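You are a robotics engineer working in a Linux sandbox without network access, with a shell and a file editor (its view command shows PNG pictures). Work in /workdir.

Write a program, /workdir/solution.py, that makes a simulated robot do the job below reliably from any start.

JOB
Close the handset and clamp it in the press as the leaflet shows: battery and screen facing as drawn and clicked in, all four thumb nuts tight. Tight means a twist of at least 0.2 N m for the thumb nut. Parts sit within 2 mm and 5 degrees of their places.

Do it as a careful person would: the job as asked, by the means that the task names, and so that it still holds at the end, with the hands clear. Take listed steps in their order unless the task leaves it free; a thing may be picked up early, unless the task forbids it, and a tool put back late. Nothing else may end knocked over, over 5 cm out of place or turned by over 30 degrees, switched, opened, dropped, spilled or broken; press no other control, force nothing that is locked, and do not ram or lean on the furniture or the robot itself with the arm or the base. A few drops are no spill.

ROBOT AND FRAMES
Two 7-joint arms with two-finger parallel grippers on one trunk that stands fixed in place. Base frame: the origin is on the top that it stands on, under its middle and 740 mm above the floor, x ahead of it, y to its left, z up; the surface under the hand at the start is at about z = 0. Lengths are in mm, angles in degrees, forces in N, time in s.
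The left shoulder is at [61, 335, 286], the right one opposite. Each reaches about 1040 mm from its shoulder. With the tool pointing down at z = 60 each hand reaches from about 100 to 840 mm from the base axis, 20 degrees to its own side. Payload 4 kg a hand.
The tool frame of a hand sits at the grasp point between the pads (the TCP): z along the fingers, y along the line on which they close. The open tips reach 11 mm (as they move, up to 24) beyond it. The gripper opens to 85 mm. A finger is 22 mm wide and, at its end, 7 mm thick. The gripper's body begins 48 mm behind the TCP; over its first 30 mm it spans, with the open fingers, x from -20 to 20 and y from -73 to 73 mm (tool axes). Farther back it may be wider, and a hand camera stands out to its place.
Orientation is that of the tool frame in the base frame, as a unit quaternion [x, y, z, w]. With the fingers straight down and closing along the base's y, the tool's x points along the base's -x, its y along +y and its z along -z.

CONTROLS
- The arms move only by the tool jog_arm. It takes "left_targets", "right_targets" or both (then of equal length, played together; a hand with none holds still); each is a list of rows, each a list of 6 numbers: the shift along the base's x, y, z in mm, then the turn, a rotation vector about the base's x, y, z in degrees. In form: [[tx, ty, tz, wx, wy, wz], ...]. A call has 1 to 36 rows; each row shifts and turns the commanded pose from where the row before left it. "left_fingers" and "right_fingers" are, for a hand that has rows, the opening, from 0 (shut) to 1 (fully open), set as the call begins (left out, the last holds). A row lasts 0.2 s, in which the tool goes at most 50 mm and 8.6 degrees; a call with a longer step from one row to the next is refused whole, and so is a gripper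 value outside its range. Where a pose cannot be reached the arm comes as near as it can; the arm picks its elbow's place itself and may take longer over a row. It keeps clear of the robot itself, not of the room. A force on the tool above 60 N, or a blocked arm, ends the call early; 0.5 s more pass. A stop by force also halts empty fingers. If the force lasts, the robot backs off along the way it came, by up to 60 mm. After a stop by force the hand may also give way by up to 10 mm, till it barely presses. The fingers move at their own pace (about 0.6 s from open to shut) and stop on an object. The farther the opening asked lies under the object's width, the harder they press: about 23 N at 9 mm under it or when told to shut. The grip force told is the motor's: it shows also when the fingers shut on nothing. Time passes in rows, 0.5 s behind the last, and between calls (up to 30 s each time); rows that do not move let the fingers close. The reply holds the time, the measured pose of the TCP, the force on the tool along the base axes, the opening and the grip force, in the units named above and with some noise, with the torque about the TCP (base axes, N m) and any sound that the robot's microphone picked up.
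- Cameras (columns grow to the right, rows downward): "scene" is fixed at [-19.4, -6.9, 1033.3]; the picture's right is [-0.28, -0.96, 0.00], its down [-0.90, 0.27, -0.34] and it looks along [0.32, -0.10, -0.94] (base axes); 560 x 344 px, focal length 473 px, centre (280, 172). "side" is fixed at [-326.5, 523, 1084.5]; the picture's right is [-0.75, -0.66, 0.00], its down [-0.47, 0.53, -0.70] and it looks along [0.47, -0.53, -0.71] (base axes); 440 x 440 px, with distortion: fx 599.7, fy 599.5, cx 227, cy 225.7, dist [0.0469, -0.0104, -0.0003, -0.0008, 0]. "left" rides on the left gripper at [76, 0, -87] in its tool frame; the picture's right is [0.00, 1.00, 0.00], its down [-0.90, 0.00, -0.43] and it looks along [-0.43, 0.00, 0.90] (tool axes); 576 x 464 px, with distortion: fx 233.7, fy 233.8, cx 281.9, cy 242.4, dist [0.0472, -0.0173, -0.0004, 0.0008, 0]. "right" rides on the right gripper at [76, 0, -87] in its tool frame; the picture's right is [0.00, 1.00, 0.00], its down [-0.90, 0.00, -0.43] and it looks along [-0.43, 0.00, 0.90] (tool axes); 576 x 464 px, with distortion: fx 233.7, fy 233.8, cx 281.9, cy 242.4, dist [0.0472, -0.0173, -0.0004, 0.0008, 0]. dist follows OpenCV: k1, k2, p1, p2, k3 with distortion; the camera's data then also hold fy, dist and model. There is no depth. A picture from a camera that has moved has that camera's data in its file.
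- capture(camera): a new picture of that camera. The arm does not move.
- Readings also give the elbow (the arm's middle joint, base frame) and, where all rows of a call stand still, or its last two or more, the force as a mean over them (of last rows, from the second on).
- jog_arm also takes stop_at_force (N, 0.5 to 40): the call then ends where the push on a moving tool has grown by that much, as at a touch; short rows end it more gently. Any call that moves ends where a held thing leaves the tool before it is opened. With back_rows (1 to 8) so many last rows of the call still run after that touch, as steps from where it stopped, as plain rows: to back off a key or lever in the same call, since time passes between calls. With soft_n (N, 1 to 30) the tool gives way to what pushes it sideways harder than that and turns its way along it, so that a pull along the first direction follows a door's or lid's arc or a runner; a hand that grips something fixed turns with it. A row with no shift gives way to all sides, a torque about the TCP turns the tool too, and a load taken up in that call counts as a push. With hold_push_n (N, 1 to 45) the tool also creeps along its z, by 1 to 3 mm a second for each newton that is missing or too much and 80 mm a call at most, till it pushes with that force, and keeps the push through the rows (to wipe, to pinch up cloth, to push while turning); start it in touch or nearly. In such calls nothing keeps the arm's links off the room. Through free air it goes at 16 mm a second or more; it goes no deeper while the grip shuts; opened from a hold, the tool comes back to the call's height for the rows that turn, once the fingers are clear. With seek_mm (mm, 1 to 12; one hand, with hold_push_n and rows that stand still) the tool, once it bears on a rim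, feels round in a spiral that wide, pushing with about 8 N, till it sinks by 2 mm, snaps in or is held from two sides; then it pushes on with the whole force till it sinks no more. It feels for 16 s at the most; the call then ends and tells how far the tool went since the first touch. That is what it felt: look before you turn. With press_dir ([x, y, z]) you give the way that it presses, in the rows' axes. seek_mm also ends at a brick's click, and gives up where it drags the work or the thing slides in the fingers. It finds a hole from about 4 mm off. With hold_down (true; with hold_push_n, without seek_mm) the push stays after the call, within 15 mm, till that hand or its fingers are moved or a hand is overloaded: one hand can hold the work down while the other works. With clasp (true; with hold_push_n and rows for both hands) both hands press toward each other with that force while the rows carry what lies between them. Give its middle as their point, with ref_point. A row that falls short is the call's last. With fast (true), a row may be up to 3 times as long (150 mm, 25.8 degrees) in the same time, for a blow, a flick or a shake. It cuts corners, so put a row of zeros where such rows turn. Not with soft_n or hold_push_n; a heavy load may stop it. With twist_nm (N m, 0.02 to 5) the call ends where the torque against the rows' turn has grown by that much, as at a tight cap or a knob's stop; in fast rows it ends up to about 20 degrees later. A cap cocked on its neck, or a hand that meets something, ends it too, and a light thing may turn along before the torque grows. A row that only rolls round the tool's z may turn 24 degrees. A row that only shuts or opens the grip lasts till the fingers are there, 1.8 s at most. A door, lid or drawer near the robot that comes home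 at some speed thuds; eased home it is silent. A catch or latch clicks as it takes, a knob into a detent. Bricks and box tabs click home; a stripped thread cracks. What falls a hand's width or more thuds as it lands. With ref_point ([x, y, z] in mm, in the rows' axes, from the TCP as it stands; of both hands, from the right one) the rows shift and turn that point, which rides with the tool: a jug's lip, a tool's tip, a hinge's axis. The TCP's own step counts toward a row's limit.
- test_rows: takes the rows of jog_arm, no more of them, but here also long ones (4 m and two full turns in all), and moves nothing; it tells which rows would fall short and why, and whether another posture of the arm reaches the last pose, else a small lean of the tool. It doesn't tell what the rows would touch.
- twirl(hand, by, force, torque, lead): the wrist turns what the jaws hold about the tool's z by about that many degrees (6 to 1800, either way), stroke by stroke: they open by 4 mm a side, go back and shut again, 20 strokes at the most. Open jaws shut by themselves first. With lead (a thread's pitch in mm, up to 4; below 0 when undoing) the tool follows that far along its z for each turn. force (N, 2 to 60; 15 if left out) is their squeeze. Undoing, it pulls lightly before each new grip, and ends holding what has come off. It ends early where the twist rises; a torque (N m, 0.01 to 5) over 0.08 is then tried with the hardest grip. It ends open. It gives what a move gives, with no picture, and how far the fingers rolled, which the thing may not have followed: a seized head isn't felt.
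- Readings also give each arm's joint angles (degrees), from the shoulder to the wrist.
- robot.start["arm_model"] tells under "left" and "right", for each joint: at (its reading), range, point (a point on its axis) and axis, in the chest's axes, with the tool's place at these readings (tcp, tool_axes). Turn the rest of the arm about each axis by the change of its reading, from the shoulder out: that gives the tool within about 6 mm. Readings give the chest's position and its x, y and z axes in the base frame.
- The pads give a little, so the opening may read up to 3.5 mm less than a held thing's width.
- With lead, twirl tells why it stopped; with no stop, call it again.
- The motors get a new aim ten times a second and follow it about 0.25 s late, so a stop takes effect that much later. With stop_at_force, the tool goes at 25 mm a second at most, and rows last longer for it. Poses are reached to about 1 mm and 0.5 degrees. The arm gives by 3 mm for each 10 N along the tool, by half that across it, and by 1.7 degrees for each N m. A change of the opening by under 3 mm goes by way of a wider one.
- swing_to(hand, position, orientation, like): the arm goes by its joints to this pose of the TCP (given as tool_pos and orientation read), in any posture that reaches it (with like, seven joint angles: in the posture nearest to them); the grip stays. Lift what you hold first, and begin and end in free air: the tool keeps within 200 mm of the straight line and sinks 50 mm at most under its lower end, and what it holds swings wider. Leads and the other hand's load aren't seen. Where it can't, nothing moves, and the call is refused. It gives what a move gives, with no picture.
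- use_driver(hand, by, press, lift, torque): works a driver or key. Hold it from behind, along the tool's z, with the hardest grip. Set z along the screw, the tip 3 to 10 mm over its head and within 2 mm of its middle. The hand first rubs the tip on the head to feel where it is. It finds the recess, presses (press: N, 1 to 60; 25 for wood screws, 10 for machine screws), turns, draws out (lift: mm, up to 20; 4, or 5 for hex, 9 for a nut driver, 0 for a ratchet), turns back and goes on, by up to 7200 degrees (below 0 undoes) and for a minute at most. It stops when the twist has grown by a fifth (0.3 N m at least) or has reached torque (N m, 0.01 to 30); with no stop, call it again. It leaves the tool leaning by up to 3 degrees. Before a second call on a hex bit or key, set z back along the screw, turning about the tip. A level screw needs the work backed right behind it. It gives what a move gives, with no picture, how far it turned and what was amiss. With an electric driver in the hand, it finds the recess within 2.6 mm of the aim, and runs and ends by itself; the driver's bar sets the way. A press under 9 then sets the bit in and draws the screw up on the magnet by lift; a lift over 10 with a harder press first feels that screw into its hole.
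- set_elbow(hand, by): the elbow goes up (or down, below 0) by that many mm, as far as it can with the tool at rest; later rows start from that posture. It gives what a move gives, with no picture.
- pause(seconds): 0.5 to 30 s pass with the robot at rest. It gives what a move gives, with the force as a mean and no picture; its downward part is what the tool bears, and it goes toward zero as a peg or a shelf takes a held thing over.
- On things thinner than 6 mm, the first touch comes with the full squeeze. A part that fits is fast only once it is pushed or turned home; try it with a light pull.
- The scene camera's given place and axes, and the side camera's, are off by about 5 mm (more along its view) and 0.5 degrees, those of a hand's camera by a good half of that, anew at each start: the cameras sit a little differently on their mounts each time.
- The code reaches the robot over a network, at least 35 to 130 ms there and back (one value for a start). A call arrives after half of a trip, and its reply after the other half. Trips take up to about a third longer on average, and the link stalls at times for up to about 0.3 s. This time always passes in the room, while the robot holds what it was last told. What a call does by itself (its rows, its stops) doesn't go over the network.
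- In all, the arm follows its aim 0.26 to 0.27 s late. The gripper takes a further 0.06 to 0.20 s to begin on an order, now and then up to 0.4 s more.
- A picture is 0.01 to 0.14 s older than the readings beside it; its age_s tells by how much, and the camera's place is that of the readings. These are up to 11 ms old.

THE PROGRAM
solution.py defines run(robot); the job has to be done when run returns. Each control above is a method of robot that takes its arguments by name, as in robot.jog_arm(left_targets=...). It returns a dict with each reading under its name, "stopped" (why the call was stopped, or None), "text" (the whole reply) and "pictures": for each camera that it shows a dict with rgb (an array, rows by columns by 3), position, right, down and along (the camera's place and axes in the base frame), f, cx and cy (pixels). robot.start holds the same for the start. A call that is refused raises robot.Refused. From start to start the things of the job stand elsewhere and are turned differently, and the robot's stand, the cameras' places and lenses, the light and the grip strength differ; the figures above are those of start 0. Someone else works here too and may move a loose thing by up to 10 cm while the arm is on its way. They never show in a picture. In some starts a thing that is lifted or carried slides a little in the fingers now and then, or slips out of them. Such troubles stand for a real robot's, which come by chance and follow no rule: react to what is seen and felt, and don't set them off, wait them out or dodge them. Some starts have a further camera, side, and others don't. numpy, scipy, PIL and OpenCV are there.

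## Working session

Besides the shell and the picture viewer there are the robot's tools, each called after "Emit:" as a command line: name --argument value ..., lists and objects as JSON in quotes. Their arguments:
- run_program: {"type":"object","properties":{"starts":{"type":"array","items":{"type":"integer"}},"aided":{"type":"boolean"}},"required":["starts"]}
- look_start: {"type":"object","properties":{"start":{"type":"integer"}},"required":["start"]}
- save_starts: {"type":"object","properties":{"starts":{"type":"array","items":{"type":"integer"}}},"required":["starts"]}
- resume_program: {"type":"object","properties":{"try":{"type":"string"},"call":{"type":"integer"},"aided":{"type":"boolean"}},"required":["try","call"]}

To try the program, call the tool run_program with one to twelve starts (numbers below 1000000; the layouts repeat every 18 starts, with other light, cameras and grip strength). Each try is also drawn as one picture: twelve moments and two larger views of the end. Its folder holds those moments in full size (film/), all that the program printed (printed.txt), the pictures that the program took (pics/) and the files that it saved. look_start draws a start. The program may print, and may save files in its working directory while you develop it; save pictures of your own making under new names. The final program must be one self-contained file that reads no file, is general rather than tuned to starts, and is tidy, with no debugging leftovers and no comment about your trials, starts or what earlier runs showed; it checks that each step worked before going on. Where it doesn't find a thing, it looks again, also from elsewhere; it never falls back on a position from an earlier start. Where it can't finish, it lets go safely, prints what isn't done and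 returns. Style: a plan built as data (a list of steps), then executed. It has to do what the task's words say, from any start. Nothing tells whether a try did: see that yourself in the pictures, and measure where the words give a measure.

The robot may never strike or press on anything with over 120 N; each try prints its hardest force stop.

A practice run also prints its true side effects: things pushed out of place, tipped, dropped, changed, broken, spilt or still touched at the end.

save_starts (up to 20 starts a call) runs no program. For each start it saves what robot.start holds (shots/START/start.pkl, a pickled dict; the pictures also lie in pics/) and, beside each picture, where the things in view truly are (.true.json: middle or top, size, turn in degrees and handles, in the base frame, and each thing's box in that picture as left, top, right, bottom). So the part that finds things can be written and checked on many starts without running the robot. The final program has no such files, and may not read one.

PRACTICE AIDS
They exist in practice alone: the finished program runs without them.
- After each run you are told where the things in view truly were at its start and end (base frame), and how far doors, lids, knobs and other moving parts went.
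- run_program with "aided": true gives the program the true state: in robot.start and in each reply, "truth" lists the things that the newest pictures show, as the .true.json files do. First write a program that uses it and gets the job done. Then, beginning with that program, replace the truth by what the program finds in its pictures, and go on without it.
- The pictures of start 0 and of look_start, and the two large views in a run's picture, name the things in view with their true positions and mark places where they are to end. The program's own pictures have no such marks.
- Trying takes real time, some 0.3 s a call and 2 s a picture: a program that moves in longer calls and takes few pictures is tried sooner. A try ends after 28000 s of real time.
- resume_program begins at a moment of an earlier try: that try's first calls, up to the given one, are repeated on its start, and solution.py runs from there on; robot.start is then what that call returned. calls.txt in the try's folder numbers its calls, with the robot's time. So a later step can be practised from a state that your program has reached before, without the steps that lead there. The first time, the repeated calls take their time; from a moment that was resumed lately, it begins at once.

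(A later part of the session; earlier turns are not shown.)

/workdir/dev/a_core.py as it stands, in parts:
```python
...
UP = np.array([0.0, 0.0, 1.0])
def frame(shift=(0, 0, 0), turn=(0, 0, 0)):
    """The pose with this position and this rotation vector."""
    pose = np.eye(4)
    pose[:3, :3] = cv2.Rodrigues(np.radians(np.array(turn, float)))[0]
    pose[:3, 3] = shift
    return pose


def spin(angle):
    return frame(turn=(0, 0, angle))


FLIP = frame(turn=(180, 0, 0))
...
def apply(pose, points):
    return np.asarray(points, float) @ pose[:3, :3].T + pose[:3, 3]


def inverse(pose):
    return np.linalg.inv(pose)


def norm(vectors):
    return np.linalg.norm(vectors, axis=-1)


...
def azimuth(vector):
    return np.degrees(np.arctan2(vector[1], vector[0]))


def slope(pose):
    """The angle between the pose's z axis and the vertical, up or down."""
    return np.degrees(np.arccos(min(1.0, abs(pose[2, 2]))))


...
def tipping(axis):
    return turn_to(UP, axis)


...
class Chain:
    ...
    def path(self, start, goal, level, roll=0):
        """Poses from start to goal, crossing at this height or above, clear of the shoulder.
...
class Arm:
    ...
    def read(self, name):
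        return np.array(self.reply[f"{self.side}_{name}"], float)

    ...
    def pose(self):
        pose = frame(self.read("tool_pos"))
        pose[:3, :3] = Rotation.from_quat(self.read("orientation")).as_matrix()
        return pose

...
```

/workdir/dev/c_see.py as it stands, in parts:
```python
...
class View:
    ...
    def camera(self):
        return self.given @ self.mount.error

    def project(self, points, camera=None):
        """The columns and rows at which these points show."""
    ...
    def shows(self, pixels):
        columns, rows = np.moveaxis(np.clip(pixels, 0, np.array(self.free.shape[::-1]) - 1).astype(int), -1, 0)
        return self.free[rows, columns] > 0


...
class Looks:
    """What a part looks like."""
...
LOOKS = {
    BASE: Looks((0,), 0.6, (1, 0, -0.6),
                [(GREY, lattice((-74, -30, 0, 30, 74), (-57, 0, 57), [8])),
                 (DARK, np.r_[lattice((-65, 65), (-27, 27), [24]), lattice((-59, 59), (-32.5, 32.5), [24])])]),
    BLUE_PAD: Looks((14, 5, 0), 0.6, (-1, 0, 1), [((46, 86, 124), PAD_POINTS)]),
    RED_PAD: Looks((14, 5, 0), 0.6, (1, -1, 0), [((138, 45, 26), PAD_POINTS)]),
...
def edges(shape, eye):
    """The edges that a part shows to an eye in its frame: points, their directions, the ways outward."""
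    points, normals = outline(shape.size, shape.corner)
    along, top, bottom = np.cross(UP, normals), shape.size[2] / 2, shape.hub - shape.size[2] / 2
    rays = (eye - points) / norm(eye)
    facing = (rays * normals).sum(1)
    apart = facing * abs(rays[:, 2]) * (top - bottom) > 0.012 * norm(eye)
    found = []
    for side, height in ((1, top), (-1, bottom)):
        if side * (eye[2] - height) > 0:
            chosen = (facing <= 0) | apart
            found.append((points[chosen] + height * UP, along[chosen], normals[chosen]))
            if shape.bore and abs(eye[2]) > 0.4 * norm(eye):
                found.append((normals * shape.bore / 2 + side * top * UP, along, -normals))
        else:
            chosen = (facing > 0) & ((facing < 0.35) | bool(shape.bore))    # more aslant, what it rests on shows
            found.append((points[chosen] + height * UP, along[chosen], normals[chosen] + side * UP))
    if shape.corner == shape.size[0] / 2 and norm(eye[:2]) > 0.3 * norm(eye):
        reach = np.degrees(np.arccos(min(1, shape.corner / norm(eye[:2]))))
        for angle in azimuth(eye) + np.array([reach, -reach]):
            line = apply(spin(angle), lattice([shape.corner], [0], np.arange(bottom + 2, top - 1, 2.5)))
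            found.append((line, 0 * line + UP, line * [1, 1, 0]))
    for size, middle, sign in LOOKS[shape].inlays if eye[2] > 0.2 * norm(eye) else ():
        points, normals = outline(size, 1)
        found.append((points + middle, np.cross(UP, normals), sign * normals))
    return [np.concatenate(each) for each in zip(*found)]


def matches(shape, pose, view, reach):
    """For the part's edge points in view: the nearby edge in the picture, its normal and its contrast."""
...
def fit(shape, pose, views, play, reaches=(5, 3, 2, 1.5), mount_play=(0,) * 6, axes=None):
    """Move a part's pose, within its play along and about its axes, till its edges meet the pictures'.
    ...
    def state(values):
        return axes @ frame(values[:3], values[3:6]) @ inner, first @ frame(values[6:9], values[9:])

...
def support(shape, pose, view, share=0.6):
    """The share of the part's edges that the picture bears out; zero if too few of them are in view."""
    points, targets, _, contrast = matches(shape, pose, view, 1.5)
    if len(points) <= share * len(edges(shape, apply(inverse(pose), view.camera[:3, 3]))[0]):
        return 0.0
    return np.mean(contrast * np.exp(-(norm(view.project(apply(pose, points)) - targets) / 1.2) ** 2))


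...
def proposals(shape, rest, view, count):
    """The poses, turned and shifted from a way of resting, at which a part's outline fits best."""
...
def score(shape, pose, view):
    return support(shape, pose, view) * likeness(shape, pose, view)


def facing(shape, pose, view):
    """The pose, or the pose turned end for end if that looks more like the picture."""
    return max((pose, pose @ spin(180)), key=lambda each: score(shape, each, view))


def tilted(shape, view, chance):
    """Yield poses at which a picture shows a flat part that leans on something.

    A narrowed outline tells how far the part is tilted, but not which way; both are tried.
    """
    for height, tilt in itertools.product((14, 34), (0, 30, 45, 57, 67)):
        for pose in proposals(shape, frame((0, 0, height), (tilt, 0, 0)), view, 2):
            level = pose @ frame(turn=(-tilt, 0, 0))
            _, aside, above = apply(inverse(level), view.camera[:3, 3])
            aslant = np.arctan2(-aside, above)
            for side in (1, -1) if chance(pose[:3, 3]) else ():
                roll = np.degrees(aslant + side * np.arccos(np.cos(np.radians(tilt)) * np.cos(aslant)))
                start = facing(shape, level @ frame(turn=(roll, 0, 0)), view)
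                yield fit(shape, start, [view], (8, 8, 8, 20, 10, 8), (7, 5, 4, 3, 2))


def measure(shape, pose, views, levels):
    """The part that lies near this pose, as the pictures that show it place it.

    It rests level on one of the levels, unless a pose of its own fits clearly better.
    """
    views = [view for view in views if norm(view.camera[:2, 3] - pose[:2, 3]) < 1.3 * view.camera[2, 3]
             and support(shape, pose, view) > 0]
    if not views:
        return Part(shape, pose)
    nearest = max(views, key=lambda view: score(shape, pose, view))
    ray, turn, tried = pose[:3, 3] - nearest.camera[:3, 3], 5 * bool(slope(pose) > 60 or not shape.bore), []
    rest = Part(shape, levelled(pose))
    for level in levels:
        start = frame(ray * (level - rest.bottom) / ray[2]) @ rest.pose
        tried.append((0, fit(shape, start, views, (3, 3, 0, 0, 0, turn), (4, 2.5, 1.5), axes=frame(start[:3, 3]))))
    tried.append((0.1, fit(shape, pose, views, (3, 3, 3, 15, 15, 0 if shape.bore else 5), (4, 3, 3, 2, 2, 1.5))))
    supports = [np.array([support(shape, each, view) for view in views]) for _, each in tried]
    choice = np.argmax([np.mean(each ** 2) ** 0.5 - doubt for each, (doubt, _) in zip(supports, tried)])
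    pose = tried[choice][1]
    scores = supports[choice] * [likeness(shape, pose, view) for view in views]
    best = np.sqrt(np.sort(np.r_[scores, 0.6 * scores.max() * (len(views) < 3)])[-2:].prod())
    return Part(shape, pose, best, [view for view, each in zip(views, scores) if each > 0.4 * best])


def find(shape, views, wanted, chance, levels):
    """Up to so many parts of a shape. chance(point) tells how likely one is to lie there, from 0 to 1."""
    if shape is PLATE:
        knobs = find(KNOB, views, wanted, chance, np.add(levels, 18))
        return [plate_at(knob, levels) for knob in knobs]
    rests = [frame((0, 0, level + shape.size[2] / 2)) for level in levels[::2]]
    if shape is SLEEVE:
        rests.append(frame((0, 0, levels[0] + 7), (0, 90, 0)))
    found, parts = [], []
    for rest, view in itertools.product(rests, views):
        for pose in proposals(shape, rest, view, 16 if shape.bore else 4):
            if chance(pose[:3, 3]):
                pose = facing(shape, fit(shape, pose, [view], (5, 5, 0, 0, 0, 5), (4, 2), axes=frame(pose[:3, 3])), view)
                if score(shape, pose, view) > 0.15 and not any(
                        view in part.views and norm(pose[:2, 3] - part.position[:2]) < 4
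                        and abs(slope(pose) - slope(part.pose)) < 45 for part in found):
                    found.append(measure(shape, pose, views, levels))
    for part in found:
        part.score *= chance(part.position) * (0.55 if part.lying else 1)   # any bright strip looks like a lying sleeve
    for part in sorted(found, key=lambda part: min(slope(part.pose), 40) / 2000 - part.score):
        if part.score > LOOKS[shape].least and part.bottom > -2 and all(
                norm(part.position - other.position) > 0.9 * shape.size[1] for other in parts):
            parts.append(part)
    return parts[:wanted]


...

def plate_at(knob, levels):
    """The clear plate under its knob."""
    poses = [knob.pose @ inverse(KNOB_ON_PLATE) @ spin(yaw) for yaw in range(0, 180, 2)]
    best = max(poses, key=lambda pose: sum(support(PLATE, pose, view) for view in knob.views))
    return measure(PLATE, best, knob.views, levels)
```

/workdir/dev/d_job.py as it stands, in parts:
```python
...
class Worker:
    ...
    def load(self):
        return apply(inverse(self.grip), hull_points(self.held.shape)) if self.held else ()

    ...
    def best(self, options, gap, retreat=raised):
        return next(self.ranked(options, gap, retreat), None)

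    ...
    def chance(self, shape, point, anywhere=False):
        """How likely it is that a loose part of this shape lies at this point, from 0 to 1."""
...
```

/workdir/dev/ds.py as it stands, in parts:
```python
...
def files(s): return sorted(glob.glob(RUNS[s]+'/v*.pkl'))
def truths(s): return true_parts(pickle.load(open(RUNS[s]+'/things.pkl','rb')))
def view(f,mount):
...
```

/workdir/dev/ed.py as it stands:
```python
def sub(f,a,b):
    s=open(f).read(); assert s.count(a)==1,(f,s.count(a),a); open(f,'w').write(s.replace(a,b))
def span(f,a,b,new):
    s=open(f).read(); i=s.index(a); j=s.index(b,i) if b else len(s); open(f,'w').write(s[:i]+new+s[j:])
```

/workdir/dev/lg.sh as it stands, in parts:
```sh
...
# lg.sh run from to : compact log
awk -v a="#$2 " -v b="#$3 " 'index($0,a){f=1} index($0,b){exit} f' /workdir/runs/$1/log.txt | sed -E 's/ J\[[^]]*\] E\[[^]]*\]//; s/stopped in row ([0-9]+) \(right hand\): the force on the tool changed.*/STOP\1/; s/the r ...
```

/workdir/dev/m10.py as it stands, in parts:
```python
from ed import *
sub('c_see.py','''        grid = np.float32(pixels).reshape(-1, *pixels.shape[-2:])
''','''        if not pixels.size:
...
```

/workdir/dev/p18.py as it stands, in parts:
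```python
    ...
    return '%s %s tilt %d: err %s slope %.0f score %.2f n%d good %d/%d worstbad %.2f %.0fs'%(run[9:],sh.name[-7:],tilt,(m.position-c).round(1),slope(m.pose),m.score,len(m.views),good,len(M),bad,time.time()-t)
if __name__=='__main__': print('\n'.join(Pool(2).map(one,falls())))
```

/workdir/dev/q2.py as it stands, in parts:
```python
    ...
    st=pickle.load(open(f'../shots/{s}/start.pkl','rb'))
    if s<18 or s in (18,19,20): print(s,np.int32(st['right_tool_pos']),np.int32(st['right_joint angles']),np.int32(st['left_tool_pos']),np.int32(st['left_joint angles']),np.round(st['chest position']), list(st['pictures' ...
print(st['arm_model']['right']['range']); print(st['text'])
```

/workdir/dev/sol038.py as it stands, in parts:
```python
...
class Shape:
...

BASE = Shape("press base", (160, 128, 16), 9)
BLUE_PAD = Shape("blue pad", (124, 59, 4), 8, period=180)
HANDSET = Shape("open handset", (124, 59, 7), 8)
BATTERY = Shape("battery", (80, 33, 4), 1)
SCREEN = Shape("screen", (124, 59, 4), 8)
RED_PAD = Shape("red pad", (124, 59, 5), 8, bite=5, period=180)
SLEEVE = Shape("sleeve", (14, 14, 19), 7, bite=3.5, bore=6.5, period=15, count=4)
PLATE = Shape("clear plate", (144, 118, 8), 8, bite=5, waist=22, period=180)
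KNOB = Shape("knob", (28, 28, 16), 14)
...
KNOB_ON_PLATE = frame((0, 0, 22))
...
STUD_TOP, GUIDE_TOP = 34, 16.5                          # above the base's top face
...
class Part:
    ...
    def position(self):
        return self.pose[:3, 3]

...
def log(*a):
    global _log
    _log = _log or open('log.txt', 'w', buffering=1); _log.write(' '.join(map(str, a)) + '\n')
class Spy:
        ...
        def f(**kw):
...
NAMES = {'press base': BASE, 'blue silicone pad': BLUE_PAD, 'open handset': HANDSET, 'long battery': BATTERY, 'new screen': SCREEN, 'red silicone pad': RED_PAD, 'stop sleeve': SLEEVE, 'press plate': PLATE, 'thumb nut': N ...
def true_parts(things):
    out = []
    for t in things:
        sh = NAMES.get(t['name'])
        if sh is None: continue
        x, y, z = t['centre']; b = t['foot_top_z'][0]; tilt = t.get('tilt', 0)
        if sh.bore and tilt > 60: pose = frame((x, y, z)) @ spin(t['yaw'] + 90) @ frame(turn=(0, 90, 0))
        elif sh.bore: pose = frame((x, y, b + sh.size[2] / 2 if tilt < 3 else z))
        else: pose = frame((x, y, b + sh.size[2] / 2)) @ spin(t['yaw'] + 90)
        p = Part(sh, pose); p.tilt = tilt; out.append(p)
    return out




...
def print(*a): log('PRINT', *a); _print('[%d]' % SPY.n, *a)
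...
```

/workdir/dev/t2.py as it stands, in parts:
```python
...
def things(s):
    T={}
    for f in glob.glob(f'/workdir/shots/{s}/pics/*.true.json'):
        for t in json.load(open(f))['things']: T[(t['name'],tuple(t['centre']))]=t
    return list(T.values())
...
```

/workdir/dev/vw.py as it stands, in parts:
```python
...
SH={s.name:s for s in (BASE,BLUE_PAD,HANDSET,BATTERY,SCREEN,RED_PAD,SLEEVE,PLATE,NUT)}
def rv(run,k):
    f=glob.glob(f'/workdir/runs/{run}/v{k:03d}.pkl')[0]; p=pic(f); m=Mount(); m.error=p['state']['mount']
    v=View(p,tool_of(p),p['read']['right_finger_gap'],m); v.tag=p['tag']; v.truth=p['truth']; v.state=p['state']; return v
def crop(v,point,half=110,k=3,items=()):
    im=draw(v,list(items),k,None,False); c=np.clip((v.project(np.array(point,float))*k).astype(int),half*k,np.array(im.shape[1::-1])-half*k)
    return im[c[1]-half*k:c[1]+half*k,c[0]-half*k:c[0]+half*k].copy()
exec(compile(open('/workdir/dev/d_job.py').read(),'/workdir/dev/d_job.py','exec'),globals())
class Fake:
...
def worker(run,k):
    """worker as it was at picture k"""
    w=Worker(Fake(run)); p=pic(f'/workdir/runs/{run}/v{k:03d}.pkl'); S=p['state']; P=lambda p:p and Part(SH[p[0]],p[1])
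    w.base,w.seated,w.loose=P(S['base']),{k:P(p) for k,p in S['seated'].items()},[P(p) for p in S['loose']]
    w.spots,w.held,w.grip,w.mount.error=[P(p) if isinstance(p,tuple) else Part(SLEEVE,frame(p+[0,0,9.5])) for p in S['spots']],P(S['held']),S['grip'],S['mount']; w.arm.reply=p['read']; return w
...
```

```bash
cd /workdir/dev; cat > falls.py <<'E'
import sys,re; sys.path.insert(0,'/workdir/dev')
from vw import *
def falls(pattern='0[34][09]_start*'):
    """(run, shape, true centre, tilt, yaw, indices of the survey's pictures, first picture, where the hand was)"""
    out=[]
    for d in sorted(glob.glob('/workdir/runs/'+pattern),key=lambda d:(d.split('_start')[0],int(d.split('start')[1]))):
        run=d.split('/')[-1]; txt=open(d+'/log.txt').read()
        for m in re.finditer('DROPPED',txt):
            block=txt[m.end():]; name=block.split(' at')[0].strip(); block=block.split('\n===')[0]
            ks=[int(k) for k in re.findall(r'capture v(\d+) survey',block.split('@ survey')[0])]; k0=int(re.search(r'capture v(\d+)',block)[1])
            old=[t['centre'] for k in range(k0-1,max(k0-30,0),-1) for t in pic(f'{d}/v{k:03d}.pkl')['truth'] or [] if NAMES.get(t['name']) is SH[name]]
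            p=pic(f'{d}/v{k0:03d}.pkl'); T=[t for k in [k0]+ks for t in pic(f'{d}/v{k:03d}.pkl')['truth'] if NAMES.get(t['name']) is SH[name]]
            if SH[name].bore: T=[t for t in T if min(norm(np.subtract(t['centre'],o)) for o in old)>3]
            if T: out.append((run,SH[name],np.array(T[0]['centre']),T[0].get('tilt',0),T[0]['yaw']+90,ks,k0,np.array(p['read']['right_tool_pos'])))
    return out
def cached():
    if not os.path.exists('falls.pkl'): pickle.dump([(f[0],f[1].name,*f[2:]) for f in falls()],open('falls.pkl','wb'))
    return [(f[0],SH[f[1]],*f[2:]) for f in pickle.load(open('falls.pkl','rb'))]
if __name__=='__main__':
    ims=[]
    for run,sh,c,tilt,yaw,ks,k0,at in cached():
        if run[:3]=='040' and ks and (tilt>5):
            print(run,sh.name,c,tilt,yaw,ks[:3],len(ks))
            v=min((rv(run,k) for k in ks[:11]),key=lambda v:norm(v.camera[:3,3]-c)+500*(not v.shows(v.project(c))))
            im=cv2.resize(crop(v,c,100 if sh is PLATE else 45,4),(300,300),interpolation=cv2.INTER_AREA); cv2.putText(im,f'{run[9:]} t{tilt}',(5,20),0,.7,(0,255,255),2); ims.append(im)
    ims=(ims+[ims[0]*0]*20)[:20]; cv2.imwrite('a.png',np.vstack([np.hstack(ims[i:i+5]) for i in range(0,20,5)]))
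E
python falls.py
```

```text
040_start18 sleeve [ 288. -232.   11.] 90 257.0 [36, 37, 38] 30
040_start18 sleeve [ 298. -178.   14.] 146 -61.0 [102, 103, 104] 11
040_start19 sleeve [ 154. -166.    7.] 90 216.0 [36, 37, 38] 11
040_start19 sleeve [ 135. -233.    7.] 90 237.0 [60, 61, 62] 19
040_start20 sleeve [ 285. -309.   15.] 180 -68.0 [36, 37, 38] 11
040_start20 sleeve [ 376. -177.   14.] 162 226.0 [55, 56, 57] 11
040_start20 clear plate [ 383. -193.   49.] 29 5.0 [76, 77, 78] 11
040_start20 thumb nut [162.  58.   8.] 180 93.0 [132, 133, 134] 11
040_start21 clear plate [ 357. -120.   61.] 12 -1.0 [71, 72, 73] 11
040_start21 thumb nut [170. -31.   8.] 180 118.0 [92, 93, 94] 11
040_start22 sleeve [ 260. -196.   11.] 90 239.0 [36, 37, 38] 11
040_start22 sleeve [ 380. -176.    7.] 90 182.0 [101, 102, 103] 19
040_start23 sleeve [ 248. -234.   15.] 180 42.0 [55, 56, 57] 11
040_start23 thumb nut [ 94. -15.   8.] 180 127.0 [86, 87, 88] 11
040_start24 sleeve [ 131. -159.    7.] 90 188.0 [75, 76, 77] 11
040_start24 sleeve [279. -29.  11.] 73 225.0 [99, 100, 101] 11
040_start25 sleeve [ 322. -454.   23.] 90 213.0 [54, 55, 56] 11
040_start26 sleeve [ 188. -146.    7.] 90 67.0 [36, 37, 38] 11
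040_start26 clear plate [ 347. -128.   54.] 37 180.0 [94, 95, 96] 11
040_start27 clear plate [ 320. -128.   52.] 34 -11.0 [75, 76, 77] 11
```

View /workdir/dev/a.png

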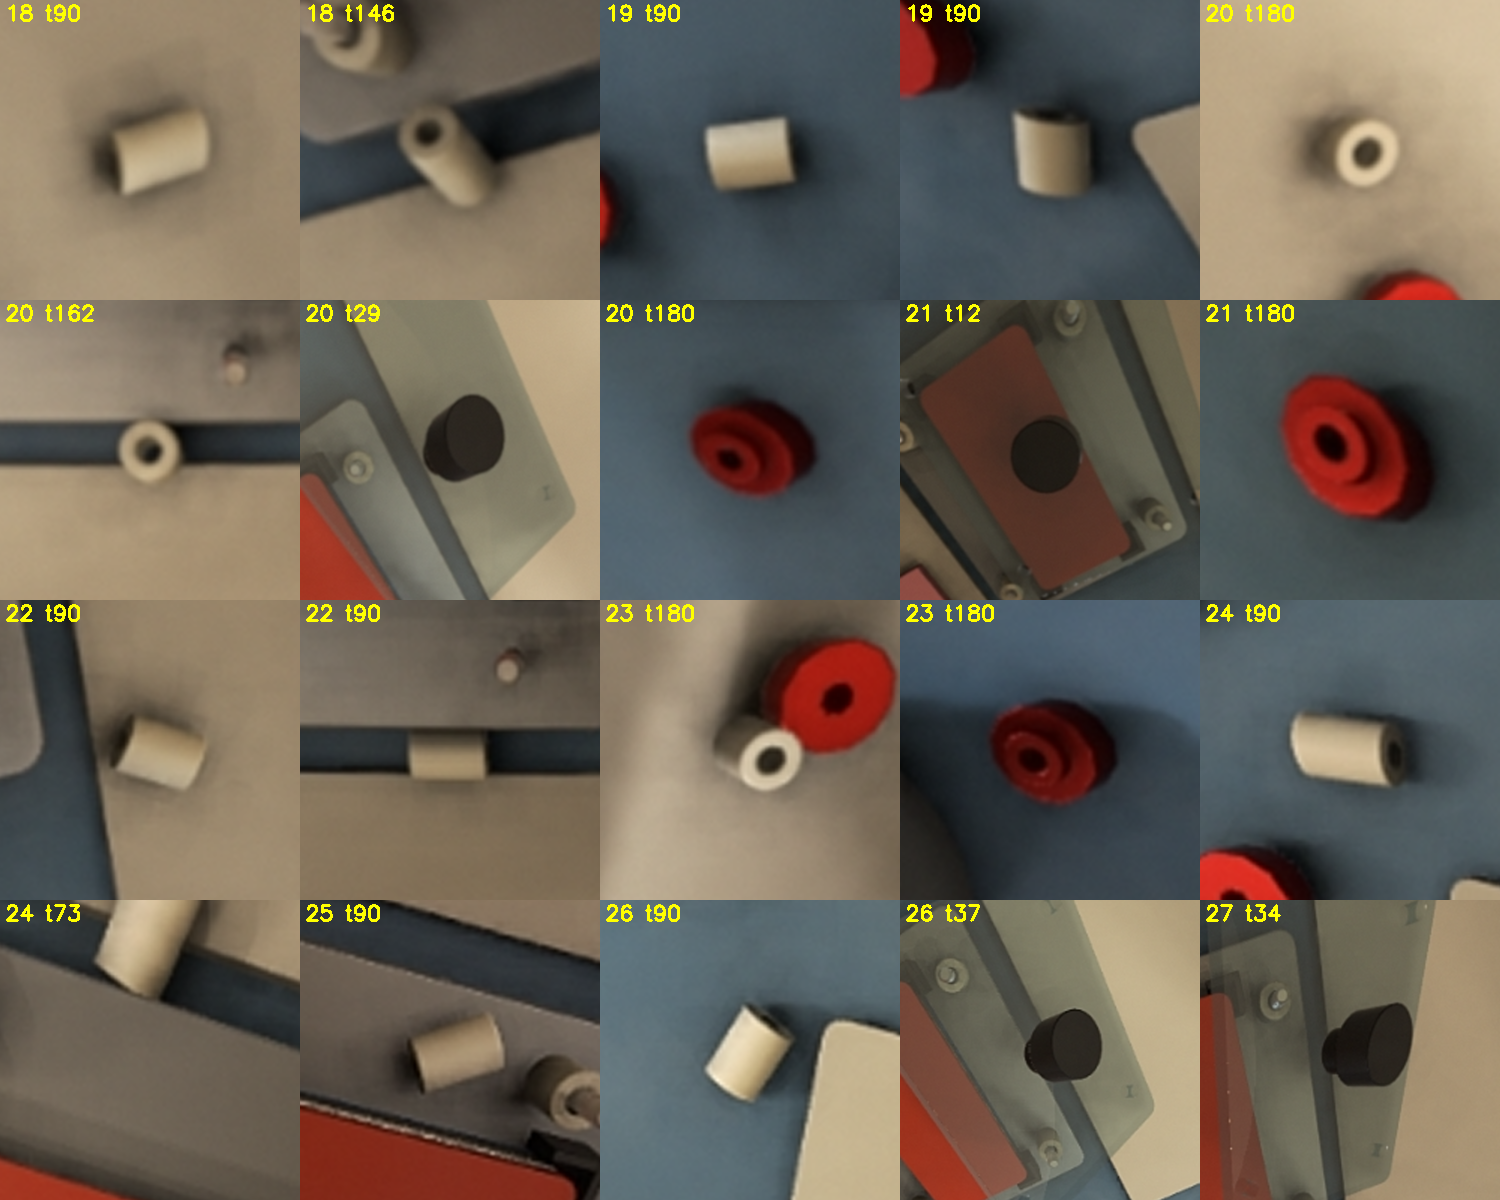

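```bash
cd /workdir/dev; python - <<'E'
from falls import *
import json
seen={}
for s in range(18):
    T=pickle.load(open(RUNS[s]+'/things.pkl','rb'))
    b=[t for t in T if t['name']=='press base'][0]
    for t in T:
        if t['name'] not in NAMES: seen.setdefault(t['name'],[]).append((tuple(np.subtract(t['centre'],b['centre'])[:2]),tuple(t.get('size',())),t['yaw'],tuple(t['foot_top_z'])))
for k,v in seen.items(): print(k,len(v),set((tuple(map(float,a)),b,c,d) for a,b,c,d in v) if len(set(v))<5 else v[:2])
for s in range(18):
    P=truths(s); b=[p for p in P if p.shape is BASE][0]
    print(s,[(tuple(np.round(p.position-b.position*[1,1,0]).astype(int).tolist()),int(azimuth(p.pose[:3,0]))) for sh in (BLUE_PAD,HANDSET,BATTERY,SCREEN,RED_PAD) for p in P if p.shape is sh])
v=rv('040_start20',110); cv2.imwrite('b.png',np.uint8(v.image[:,:,::-1]))
E
ls ../runs/040_start20/film | head -20
```

```text
00_0s.png
01_42s.png
02_120s.png
03_168s.png
04_261s.png
05_362s.png
06_603s.png
07_833s.png
08_1106s.png
09_1346s.png
10_1838s.png
11_2228s.pngTraceback (most recent call last):
  File "<stdin>", line 8, in <module>
KeyError: 'yaw'
```

```bash
cd /workdir/runs; grep -n "PRINT screw on nut 2: the nut did not come" -B8 040_start20/log.txt | head -10 | sed -E 's/ J\[[^]]*\] E\[[^]]*\]//' | cut -c1-260; echo; awk '/DROPPED sleeve at \[   2.4/{f=1} f' 040_start19/log.txt | grep "^@    sleeve\|SETBACK\|@ confirm" | head; echo;  awk '/DROPPED sleeve at \[-18.6/{f=1} f' 040_start25/log.txt | grep "^@    sleeve\|SETBACK\|@ confirm" | head; echo; awk '/=== click the battery/{f=1} /=== click the screen/{f=0} f' 039_start2/log.txt | sed -E 's/ J\[[^]]*\] E\[[^]]*\]//; s/ Tz-?[0-9.]+//; s/jog_a targ=/j/; s/stopped in row ([0-9]+) \(right hand\): the force on the tool changed.*/STOP\1/'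 | grep -v pause | tail -22 | cut -c1-170
```

```text
960-  #741 jog_a targ=1 t1282/2090 [293.0, -153.9, 76.7] h30.0 tilt0.4 gap35.6 F[0 1 1] Tz0.02 
961-  #742 jog_a targ=1 t1283/2091 [294.2, -153.5, 77.7] h30.1 tilt0.3 gap35.6 F[ 1 -1  0] Tz-0.07 
962-  #743 twirl by=1080 lead=1.0 torq=0.08 t1346/2166 [293.4, -153.1, 79.2] h160.0 tilt1.1 gap20.9 F[0 0 0] Tz0.03 fingers rolled: 950.0 | strokes: 6
963-  #744 twirl by=1080 lead=1.0 torq=0.08 t1407/2228 [291.4, -152.0, 79.5] h170.1 tilt0.9 gap22.1 F[0 0 0] Tz0.01 fingers rolled: 710.0 | strokes: 5
964-  #745 twirl by=1080 lead=1.0 torq=0.08 t1467/2285 [291.5, -152.6, 82.1] h-9.8 tilt1.5 gap0.3 F[ 0 -1  1] Tz-0.03 fingers rolled: 540.0 | strokes: 4 | stopped: the grip shut on nothing
965-  #746 twirl by=1080 lead=1.0 torq=0.08 t1469/2290 [291.5, -152.6, 82.1] h-9.8 tilt1.5 gap0.3 F[-1  0  0] Tz-0.01 fingers rolled: 0.0 | strokes: 0 | stopped: the jaws are shut, and hold nothing
966-  #747 twirl by=1080 lead=1.0 torq=0.08 t1471/2294 [291.5, -152.6, 82.1] h-9.8 tilt1.5 gap0.3 F[-1  1  0] Tz0.02 fingers rolled: 0.0 | strokes: 0 | stopped: the jaws are shut, and hold nothing
967-  #748 jog_a targ=2 t1472/2296 [290.2, -153.1, 132.3] h-9.8 tilt1.4 gap0.3 F[0 0 1] Tz-0.01 
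968:PRINT screw on nut 2: the nut did not come tight on the plate
--

SETBACK in bring test drop
@    sleeve [ 135.4 -232.9    7. ] slope 87 score 0.41 n14 cpu 164.7
SETBACK in pick no sleeve is to be seen within reach
SETBACK in bring no sleeve is to be seen within reach
@    sleeve [  17.5 -470.3   14.5] slope 0 score 0.29 n2 cpu 143.7
SETBACK in confirm the sleeve is not where it was seen
SETBACK in pick the sleeve is not where it was seen
SETBACK in bring the sleeve is not where it was seen
@    sleeve [ 234.7 -191.6   28.5] slope 0 score 0.30 n8 cpu 137.4
SETBACK in pick no sleeve is to be seen within reach

SETBACK in bring test drop
@    sleeve [ 303.7 -464.1   14.5] slope 0 score 0.45 n2 cpu 77.7
SETBACK in pick no sleeve is to be seen within reach
SETBACK in bring no sleeve is to be seen within reach
@    sleeve [ 321.6 -453.9   23. ] slope 90 score 0.41 n8 cpu 69.7
SETBACK in pick no sleeve is to be seen within reach
SETBACK in bring no sleeve is to be seen within reach
@    sleeve [ 390.  -452.8   28.5] slope 0 score 0.37 n2 cpu 66.3
SETBACK in confirm the sleeve is not where it was seen
SETBACK in pick the sleeve is not where it was seen

LANDED long battery [-1.7 -2.9 26. ] tilt 1 yaw -89.0
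@ recover  cpu 0.0
  #272 capture v062 inspect battery
@   measure score 0.29 err [ 0.9 -3.4 -0.3 -0.7  6.2 -0.9]
@ inspect battery off [ 0.9 -3.4  0.   0.   0.  -0.9] at [ 341.4 -116.2   23.4] slope 0.0 err [-1.6 -8.2 -2.6] yaw -1.9 ttilt 1 cpu 0.1
  #273 j3 fing=0 t442/849 [343.3, -116.1, 59.1] h0.0 tilt0.5 gap0.0 F[1 1 0] 
  #274 j12 stop=10 t445/852 [342.0, -116.5, 51.3] h-0.0 tilt0.3 gap0.0 F[ 0 -1  2] STOP12
@ lower short 4.9 cpu 0.0
  #275 j14 hold=6 t448/855 [341.5, -112.5, 49.8] h0.6 tilt0.0 gap0.0 F[ 0 -3  7] 
  #276 j1 t449/856 [341.4, -112.7, 59.5] h0.6 tilt0.0 gap0.0 F[0 0 1] 
  #277 j1 fing=0 t450/856 [364.1, -113.1, 61.3] h0.3 tilt0.1 gap0.0 F[0 0 0] 
  #278 j13 stop=10 t453/858 [364.4, -112.5, 50.1] h0.2 tilt0.0 gap0.0 F[0 0 3] STOP13
@ lower short 3.7 cpu 0.0
  #279 j14 hold=6 t456/862 [364.5, -112.2, 49.7] h0.2 tilt0.1 gap0.0 F[-1 -1  8] 
  #280 j1 t457/863 [364.0, -112.4, 59.2] h0.3 tilt0.0 gap0.0 F[-1  0  0] 
  #281 j2 fing=0 t458/863 [317.0, -112.4, 61.5] h-0.2 tilt0.2 gap0.0 F[0 0 0] 
  #282 j13 stop=10 t461/866 [316.8, -111.9, 50.4] h-0.3 tilt0.0 gap0.0 F[0 0 3] STOP12
@ lower short 4.0 cpu 0.0
  #283 j14 hold=6 t464/869 [316.7, -112.5, 49.9] h-0.3 tilt0.1 gap0.0 F[ 0 -1  5] 
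  #284 j14 hold=6 t468/872 [316.7, -113.5, 49.7] h-0.3 tilt0.0 gap0.0 F[ 0 -2  6] 
  #285 j1 t468/873 [315.9, -113.9, 59.9] h-0.2 tilt0.2 gap0.0 F[-1  0  0] 
  #286 j1 t469/874 [317.3, -111.9, 97.6] h0.3 tilt0.1 gap0.0 F[0 0 0] 
```

```bash
cd /workdir/dev; python - <<'E'
from falls import *
seen={}
for s in range(18):
    T=pickle.load(open(RUNS[s]+'/things.pkl','rb'))
    b=[t for t in T if t['name']=='press base'][0]
    for t in T:
        if t['name'] not in NAMES and 'centre' in t: seen.setdefault(t['name'],[]).append((tuple(np.subtract(t['centre'],b['centre'])[:2].tolist()),str({k:v for k,v in t.items() if k not in('name','centre','box','boxes')})[:150]))
for k,v in seen.items(): print(k,len(v),set(a for a,b in v) if len(set(a for a,b in v))<6 else 'many',v[0][1])
for s in range(18):
    P=truths(s); b=[p for p in P if p.shape is BASE][0]
    print(s,[(tuple(np.round(p.position-b.position*[1,1,0]).astype(int).tolist()),int(azimuth(p.pose[:3,0]))) for sh in (BLUE_PAD,HANDSET,BATTERY,SCREEN,RED_PAD) for p in P if p.shape is sh])
E
cd ../runs; for d in 038_* 040_* 039_*; do awk '/^=== click/{if(n)printf "%d ",c; n=1;c=0;next} /^===/{if(n)printf "%d ",c; n=0} n&&/snap/{c++} END{if(n)printf "%d ",c; printf "| "}' $d/log.txt; done; echo; grep -h "heard" 040_start2[0-3]/log.txt | sed 's/.*heard/heard/' | sort | uniq -c
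```

```text
leaflet 11 {(272.0, -16.0), (272.0, -3.0), (269.0, 0.0)} {'size': [420.0, 193.0, 265.0], 'yaw': -90.0, 'tilt': 0, 'foot_top_z': [0.0, 265.0]}
grey cloth tray 15 {(5.0, -535.0)} {'size': [350.0, 180.0, 30.0], 'yaw': -90.0, 'tilt': 0, 'foot_top_z': [0.0, 30.0]}
yellow polishing cloth 15 {(-208.0, -549.0)} {'corners': [[127.0, -510.0, 8.0], [103.0, -725.0, 17.0], [219.0, -709.0, 30.0], [194.0, -564.0, 4.0]], 'top_z': 43.0, 'own_corners': [[160.0, -639.0,
parts board 36 many {'size': [226.0, 296.0, 5.0], 'yaw': -90.0, 'tilt': 0, 'foot_top_z': [0.0, 5.0]}
clamped phone 11 {(-20.0, 575.0)} {'size': [104.0, 164.0, 28.0], 'yaw': -90.0, 'tilt': 0, 'foot_top_z': [5.0, 33.0]}
red scrap tray 2 {(20.0, 425.0)} {'size': [90.0, 70.0, 20.0], 'yaw': -90.0, 'tilt': 0, 'foot_top_z': [5.0, 25.0]}
0 [((-67, 125, 16), 3), ((80, 133, 18), 3), ((-3, 293, 16), 3), ((-72, 215, 16), 3), ((75, 223, 16), 3)]
1 [((-155, 133, 16), 1), ((-8, 135, 18), 1), ((-85, 299, 16), 1), ((-157, 223, 16), 1), ((-10, 225, 16), 1)]
2 [((-65, 120, 16), 0), ((82, 120, 18), 0), ((8, 285, 16), 0), ((-65, 210, 16), 0), ((82, 210, 16), 0)]
3 [((-65, 120, 16), 0), ((82, 120, 18), 0), ((8, 285, 16), 0), ((-65, 210, 16), 0), ((82, 210, 16), 0)]
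4 [((-106, 136, 16), 1), ((41, 138, 18), 1), ((-36, 302, 16), 1), ((-108, 226, 16), 1), ((39, 228, 16), 1)]
5 [((-69, 124, 16), 2), ((78, 128, 18), 2), ((0, 291, 16), 2), ((-71, 214, 16), 2), ((76, 218, 16), 2)]
6 [((-65, 120, 16), 0), ((82, 120, 18), 0), ((8, 285, 16), 0), ((-65, 210, 16), 0), ((82, 210, 16), 0)]
7 [((-79, 131, 16), 1), ((68, 132, 18), 1), ((-8, 296, 16), 1), ((-80, 221, 16), 1), ((67, 222, 16), 1)]
8 [((-92, 146, 16), -3), ((55, 138, 18), -3), ((-9, 307, 16), -3), ((-86, 236, 16), -3), ((60, 228, 16), -3)]
9 [((-89, 124, 16), 1), ((58, 127, 18), 1), ((-20, 290, 16), 1), ((-91, 214, 16), 1), ((56, 217, 16), 1)]
10 [((-65, 120, 16), 0), ((82, 120, 18), 0), ((8, 285, 16), 0), ((-65, 210, 16), 0), ((82, 210, 16), 0)]
11 [((-105, 128, 16), 0), ((42, 127, 18), 0), ((-31, 293, 16), 0), ((-105, 218, 16), 0), ((42, 217, 16), 0)]
12 [((-114, 138, 16), -4), ((33, 128, 18), -4), ((-30, 298, 16), -4), ((-108, 228, 16), -4), ((39, 218, 16), -4)]
13 [((-65, 120, 16), 0), ((82, 120, 18), 0), ((8, 285, 16), 0), ((-65, 210, 16), 0), ((82, 210, 16), 0)]
14 [((-71, 128, 16), -1), ((76, 127, 18), -1), ((3, 293, 16), -1), ((-70, 218, 16), -1), ((77, 217, 16), -1)]
15 [((-155, 124, 16), 2), ((-9, 129, 18), 2), ((-89, 292, 16), 2), ((-159, 214, 16), 2), ((-12, 219, 16), 2)]
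16 [((-108, 144, 16), -1), ((39, 141, 18), -1), ((-32, 308, 16), -1), ((-106, 234, 16), -1), ((41, 231, 16), -1)]
17 [((-92, 144, 16), -4), ((55, 133, 18), -4), ((-7, 303, 16), -4), ((-86, 234, 16), -4), ((61, 223, 16), -4)]
1 1 | 1 1 | 1 1 | 1 1 | 1 1 | 1 1 | 1 1 | 1 1 | 1 1 | 1 1 | 1 1 | 1 1 | 1 1 | 1 1 | 1 1 | 1 1 | 1 1 | 1 1 | 1 1 | 1 1 | 1 1 | 1 1 | 0 | | | | | 0 0 | 0 | | | | | | 
      1 heard: snap | stopped in row 11 (right hand): the force on the tool changed by as much as was asked; the commanded pose now 
      1 heard: snap | stopped in row 12 (right hand): the force on the tool changed by as much as was asked; the commanded pose now 
      4 heard: snap | stopped in row 13 (right hand): the force on the tool changed by as much as was asked; the commanded pose now 
      2 heard: snap | stopped in row 14 (right hand): the force on the tool changed by as much as was asked; the commanded pose now 
```

View /workdir/runs/040_start20/film/11_2228s.png

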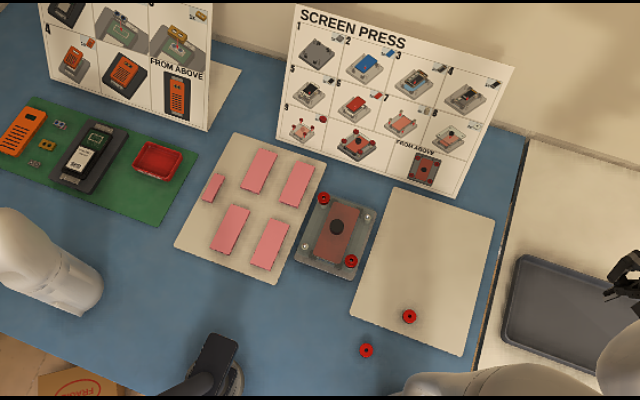

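```bash
cd /workdir/runs; f() { sed -E 's/ J\[[^]]*\] E\[[^]]*\]//; s/ Tz-?[0-9.]+//; s/jog_a targ=/j/; s/stopped in row ([0-9]+) \(right hand\): the force on the tool changed.*/STOP\1/' | grep -v "pause\|capture" | cut -c1-170; }; awk '/DROPPED clear/{f=1} /=== screw/{f=0} f' 040_start21/log.txt | f | grep "^@\|STOP\|seek\|fing" | tail -22; echo; awk '/DROPPED clear/{f=1} /=== screw/{f=0} f' 040_start23/log.txt | f | tail -5; echo;  awk '/DROPPED clear/{f=1} /=== screw/{f=0} f' 040_start27/log.txt | f | grep "^@    clear\|SETBACK in conf"
cd ../dev; python - <<'E'
from falls import *
for s in range(0,18):
    T=pickle.load(open(RUNS[s]+'/things.pkl','rb')); b=[t for t in T if t['name']=='press base'][0]
    print([(np.subtract(t['centre'],b['centre'])[:2].tolist(),t['size'][:2],t['yaw']) for t in T if t['name']=='parts board'][:2]) if s%4==0 else 0
# riser size
v=rv('040_start20',36); S=v.state['spots']
for name,pose in S[:5]:
    sh=SH[name]; best=[]
    V=[rv('040_start20',k) for k in range(36,47)]
    for dl in range(0,21,2):
        for dw in range(0,21,2):
            R=Shape('r',(sh.size[0]-dl,sh.size[1]-dw,0.1),1); LOOKS[R]=Looks((0,),0,(1,-1,0),[])
            p=pose.copy(); p[2,3]=14
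            best.append((np.mean([support(R,p,x) for x in V]),dl,dw))
    print(name,sorted(best)[-2:])
E
```

```text
@    thumb nut [  90.7 -206.9    7.5] slope 0 score 0.47 n4 cpu 25.2
  #426 j9 fing=40 t640/1048 [353.0, -118.5, 126.7] h43.3 tilt0.1 gap40.3 F[ 0  0 -1] 
@ confirm clear plate at [ 354.3 -115.8   38.5] slope 0.0 err [-2.7  4.2  2.5] yaw -88.9 ttilt 12 cpu 0.1
  #432 j1 fing=22 t647/1057 [355.0, -115.7, 79.2] h45.2 tilt0.3 gap29.1 F[0 0 1] 
@ pick  cpu 26.2
@ gauge clear plate change [0. 0. 0. 0. 0. 0.] at [ 346.  -104.1   96. ] slope 0.1 err [ 2.  -0.1  2. ] yaw 90.0 ttilt 11 cpu 0.0
@ bring  cpu 26.3
  #441 j8 stop=7 t657/1067 [345.3, -104.4, 85.5] h-45.0 tilt0.1 gap27.5 F[-1  1 -2] STOP7
@ lower short 6.0 cpu 0.0
  #442 j3 hold=5 seek=4 pres=[0, 0, -1] t674/1090 [344.5, -103.2, 83.3] h-44.4 tilt0.1 gap27.5 F[-1 -2  3] the right tool went since the first touch: [-1.1, 0.8, -2.1]
  #443 j3 stop=7 t676/1091 [345.1, -103.5, 83.3] h-45.0 tilt0.1 gap27.5 F[ 0 -2  0] STOP3
@ lower short 3.8 cpu 0.0
  #444 j3 hold=5 seek=4 pres=[0, 0, -1] t692/1115 [345.5, -104.1, 81.6] h-40.4 tilt0.0 gap27.5 F[-1  0  5] the right tool went since the first touch: [0.3, -1.2, -1.7]
  #445 j3 stop=7 t694/1116 [345.6, -104.3, 81.6] h-40.9 tilt0.0 gap27.5 F[-1  0  2] STOP3
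@ lower short 2.1 cpu 0.0
  #446 j1 fing=36 t695/1118 [345.5, -104.3, 81.5] h-41.3 tilt0.0 gap35.6 F[ 0  0 -1] 
@   measure score 0.24 err [-0.7 -0.9 -0.5 -6.   1.6  1. ]
  #450 j17 fing=85 t702/1122 [346.2, -106.2, 110.4] h90.3 tilt0.2 gap85.1 F[0 0 0] 
@   measure score 0.14 err [-2.  0.  0.  0.  0.  1.]
  #453 j14 fing=85 t706/1126 [345.2, -104.6, 110.9] h-15.1 tilt0.1 gap85.1 F[-1  0  0] 
@   measure score 0.22 err [-0.7 -1.1  0.   0.   0.   0.2]
@ inspect clear plate off [-0.7 -1.1  0.   0.   0.   0.2] at [ 345.1 -105.9   39. ] slope 0.0 err [  0.1  -1.9 -15. ] yaw 87.3 ttilt 0 cpu 0.3

@ check_press  cpu 0.0
LANDED press plate [-2.3 -1.7 67. ] tilt 0 yaw -89.0
@ recover  cpu 0.0
@   measure score 0.28 err [-0.9 -1.3  0.   0.   0.  -0.1]
@ inspect clear plate off [-0.9 -1.3  0.   0.   0.  -0.1] at [294.4 -56.6  39. ] slope 0.0 err [  1.4   0.4 -15. ] yaw -1.1 ttilt 0 cpu 0.0

@    clear plate [ 309.9 -110.9    9. ] slope 0 score 0.23 n8
SETBACK in confirm the clear plate is not where it was seen
@    clear plate [ 307.8 -107.5    4. ] slope 0 score 0.21 n8
SETBACK in confirm the clear plate is not where it was seen
@    clear plate [ 321.  -113.1   18. ] slope 0 score 0.22 n8
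SETBACK in confirm the clear plate is not where it was seen
[([8.0, -190.0], [226.0, 296.0], -90.0), ([2.0, 201.0], [230.0, 296.0], -87.0)]
[([8.0, -190.0], [226.0, 296.0], -90.0), ([-34.0, 209.0], [230.0, 296.0], -89.0)]
[([-14.0, 214.0], [230.0, 296.0], -93.0), ([8.0, -190.0], [226.0, 296.0], -90.0)]
[([8.0, -190.0], [226.0, 296.0], -90.0), ([-37.0, 205.0], [230.0, 296.0], -94.0)]
[([8.0, -190.0], [226.0, 296.0], -90.0), ([-34.0, 215.0], [230.0, 296.0], -91.0)]
blue pad [(np.float64(0.4723300119220244), 18, 14), (np.float64(0.49026758979080187), 20, 14)]
open handset [(np.float64(0.2699809008311538), 18, 14), (np.float64(0.2929779438694845), 20, 14)]
battery [(np.float64(0.152684437780629), 12, 8), (np.float64(0.16221535248837252), 14, 8)]
screen [(np.float64(0.23541547079481903), 20, 16), (np.float64(0.24802178706998168), 20, 14)]
red pad [(np.float64(0.19904676756058856), 18, 16), (np.float64(0.21031175749725547), 20, 16)]
```

```bash
cd /workdir/dev; cat > m11.py <<'E'
from ed import *
f='c_see.py'
sub(f,'''                found.append((normals * shape.bore / 2 + side * top * UP, along, -normals))
''','''                found.append((normals * shape.bore / 2 + side * top * UP, along, -normals))
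                found += [(normals * shape.bore - top * UP, along, normals)] * bool(shape.hub and side < 0)
''')
sub(f,'''        found.append((points + middle, np.cross(UP, normals), sign * normals))
''','''        found.append((points + middle, np.cross(UP, normals), sign * normals))
    if shape is PLATE:
        points, *ways = edges(KNOB, eye - PLATE.waist * UP)
        found.append((points + PLATE.waist * UP, *ways))
''')
span(f,'def tilted(','def measure(','''def resting(shape, view, chance, levels):
    """Yield poses at which a picture may show a part that rests level."""
    for level in levels[::2]:
        for pose in proposals(shape, frame((0, 0, level + shape.size[2] / 2)), view, 16 if shape.bore else 4):
            if chance(pose[:3, 3]):
                pose = fit(shape, pose, [view], (5, 5, 0, 0, 0, 5), (4, 2), axes=frame(pose[:3, 3]))
                yield facing(shape, pose, view)


def leaning(shape, view, chance):
    """Yield poses at which a picture may show a flat part that leans on something.

    A narrowed outline tells how far the part is tilted, but not which way; both are tried.
    """
    for height, tilt in itertools.product((14, 34), (0, 30, 45, 57, 67)):
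        for pose in proposals(shape, frame((0, 0, height), (tilt, 0, 0)), view, 2):
            level = pose @ frame(turn=(-tilt, 0, 0))
            _, aside, above = apply(inverse(level), view.camera[:3, 3])
            aslant = np.arctan2(-aside, above)
            for side in (1, -1) if chance(pose[:3, 3]) else ():
                roll = np.degrees(aslant + side * np.arccos(np.cos(np.radians(tilt)) * np.cos(aslant)))
                start = facing(shape, level @ frame(turn=(roll, 0, 0)), view)
                yield fit(shape, start, [view], (8, 8, 8, 20, 10, 8), (7, 5, 4, 3, 2))


def tumbled(shape, view, chance):
    """Yield poses at which a picture may show a round part, end on or side on or in between."""
    for tilt in (0, 90):
        for pose in proposals(shape, frame((0, 0, 20), (0, tilt, 0)), view, 12):
            if chance(pose[:3, 3]):
                sight = frame(pose[:3, 3], tipping(view.camera[:3, 3] - pose[:3, 3]))
                starts = [sight @ inverse(frame(pose[:3, 3])) @ pose @ frame(turn=(0, turn, 0))
                          for turn in ((-30, 0, 30) if tilt else ())] or [pose]
                starts += [start @ FLIP for start in starts if shape.hub]
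                poses = [fit(shape, start, [view], (4, 4, 0, 25, 25, 25), (4, 3, 2), axes=sight) for start in starts]
                yield max(poses, key=lambda each: score(shape, each, view))


def ranged(shape, pose, view, views):
    """The pose moved along the view's line of sight, to where the other pictures agree best."""
    ray = pose[:3, 3] - view.camera[:3, 3]
    others = sorted(views, key=lambda other: norm(other.camera[:3, 3] - pose[:3, 3]))[:6]
    poses = [frame(ray * (height - pose[2, 3]) / ray[2]) @ pose for height in range(7, 85 if shape is KNOB else 56, 3)]
    return max(poses, key=lambda each: sum(support(shape, each, other) ** 2 for other in others if other is not view))


''')
span(f,'def find(','    for part in found:\n        part.score','''def find(shape, views, wanted, chance, levels, fallen=False):
    """Up to so many parts of a shape. chance(point) tells how likely one is to lie there, from 0 to 1.

    Fallen parts are looked for in any attitude, not only as resting on the levels.
    """
    if shape is PLATE:
        knobs = find(KNOB, views, wanted, chance, np.add(levels, 18), fallen)
        return [plate_at(knob, levels) for knob in knobs]
    found, parts = [], []
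    for view in views:
        poses = list(resting(shape, view, chance, levels))
        if fallen and shape.flat and shape is not KNOB:
            poses += leaning(shape, view, chance)
        elif fallen or shape is SLEEVE:
            poses += [ranged(shape, pose, view, views) for pose in tumbled(shape, view, chance)
                      if score(shape, pose, view) > 0.25]
        for pose in poses:
            if score(shape, pose, view) > 0.15 and not any(
                    view in part.views and norm(pose[:2, 3] - part.position[:2]) < 4
                    and pose[:3, 2] @ part.pose[:3, 2] > 0.95 for part in found):
                found.append(measure(shape, pose, views, levels))
''')
span(f,'def plate_at(',None,'''def plate_at(knob, levels):
    """The clear plate under its knob."""
    views = sorted(knob.views, key=lambda view: norm(view.camera[:3, 3] - knob.position))[:6]
    upright = knob.pose if knob.pose[2, 2] > 0 else knob.pose @ FLIP
    play = (1, 1, 1, *[8 * bool(slope(upright) > 1)] * 2, 6)
    poses = [fit(PLATE, upright @ inverse(KNOB_ON_PLATE) @ spin(yaw), views, play, (8, 6, 4, 3, 2), axes=upright)
             for yaw in range(0, 180, 9)]
    return measure(PLATE, max(poses, key=lambda pose: sum(support(PLATE, pose, view) for view in views)), views, levels)
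''')
E
PYTHONPATH=. python m11.py; cat > p20.py <<'E'
from falls import *
from multiprocessing import Pool
def one(f):
    run,sh,c,tilt,yaw,ks,k0,at=f; t=time.time()
    if len(ks)<11: return ''
    w=worker(run,ks[0]); V=[rv(run,k) for k in ks[:11]]; w.loose=[]
    levels=(0,5,14,w.deck,19,w.deck+GUIDE_TOP,w.stack)
    n=sh.count-sum(p.shape is sh for p in w.seated.values())
    F=find(sh,V,n+2,functools.partial(w.chance,sh,anywhere=True),levels,True)
    T=[np.array(x['centre']) for v in V for x in v.truth if NAMES.get(x['name']) is sh]
    cen=lambda p: apply(p.pose,[0,0,13]) if sh is PLATE else p.position
    hit=[p for p in F if norm(cen(p)-c)<8]; false=[p for p in F if min(norm(cen(p)-x) for x in T)>8]
    ang=lambda p: np.degrees(np.arccos(np.clip(p.pose[2,2],-1,1)))
    s=''.join(' err %s tilt %.0f yaw %.0f sc %.2f n%d'%((cen(p)-c).round(1),ang(p),(azimuth(p.pose[:3,0])-yaw+90)%180-90 if not sh.bore else 0,p.score,len(p.views)) for p in hit[:1]) or ' MISSED'
    return '%s %s t%d:%s | false %s %.0fs'%(run[2:3]+'/'+run[9:],sh.name[-7:],tilt,s,[('%.2f'%p.score,len(p.views)) for p in false],time.time()-t)
if __name__=='__main__':
    F=[f for f in cached() if eval(sys.argv[1],dict(globals(),run=f[0],sh=f[1],tilt=f[3]))]
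    for x in Pool(2).imap(one,F): x and print(x,flush=True)
E
time python p20.py "not sh.flat"
```

```text
multiprocessing.pool.RemoteTraceback: 
"""
Traceback (most recent call last):
  File "/workdir/dev/p20.py", line 12, in one
    hit=[p for p in F if norm(cen(p)-c)<8]; false=[p for p in F if min(norm(cen(p)-x) for x in T)>8]
                                                                   ~~~^^^^^^^^^^^^^^^^^^^^^^^^^^^
ValueError: min() iterable argument is empty
"""

The above exception was the direct cause of the following exception:

Traceback (most recent call last):
  File "/workdir/dev/p20.py", line 18, in <module>
    for x in Pool(2).imap(one,F): x and print(x,flush=True)
             ~~~~~~~~~~~~^^^^^^^
ValueError: min() iterable argument is empty

real	0m59.737s
user	1m48.024s
sys	0m0.769s
```

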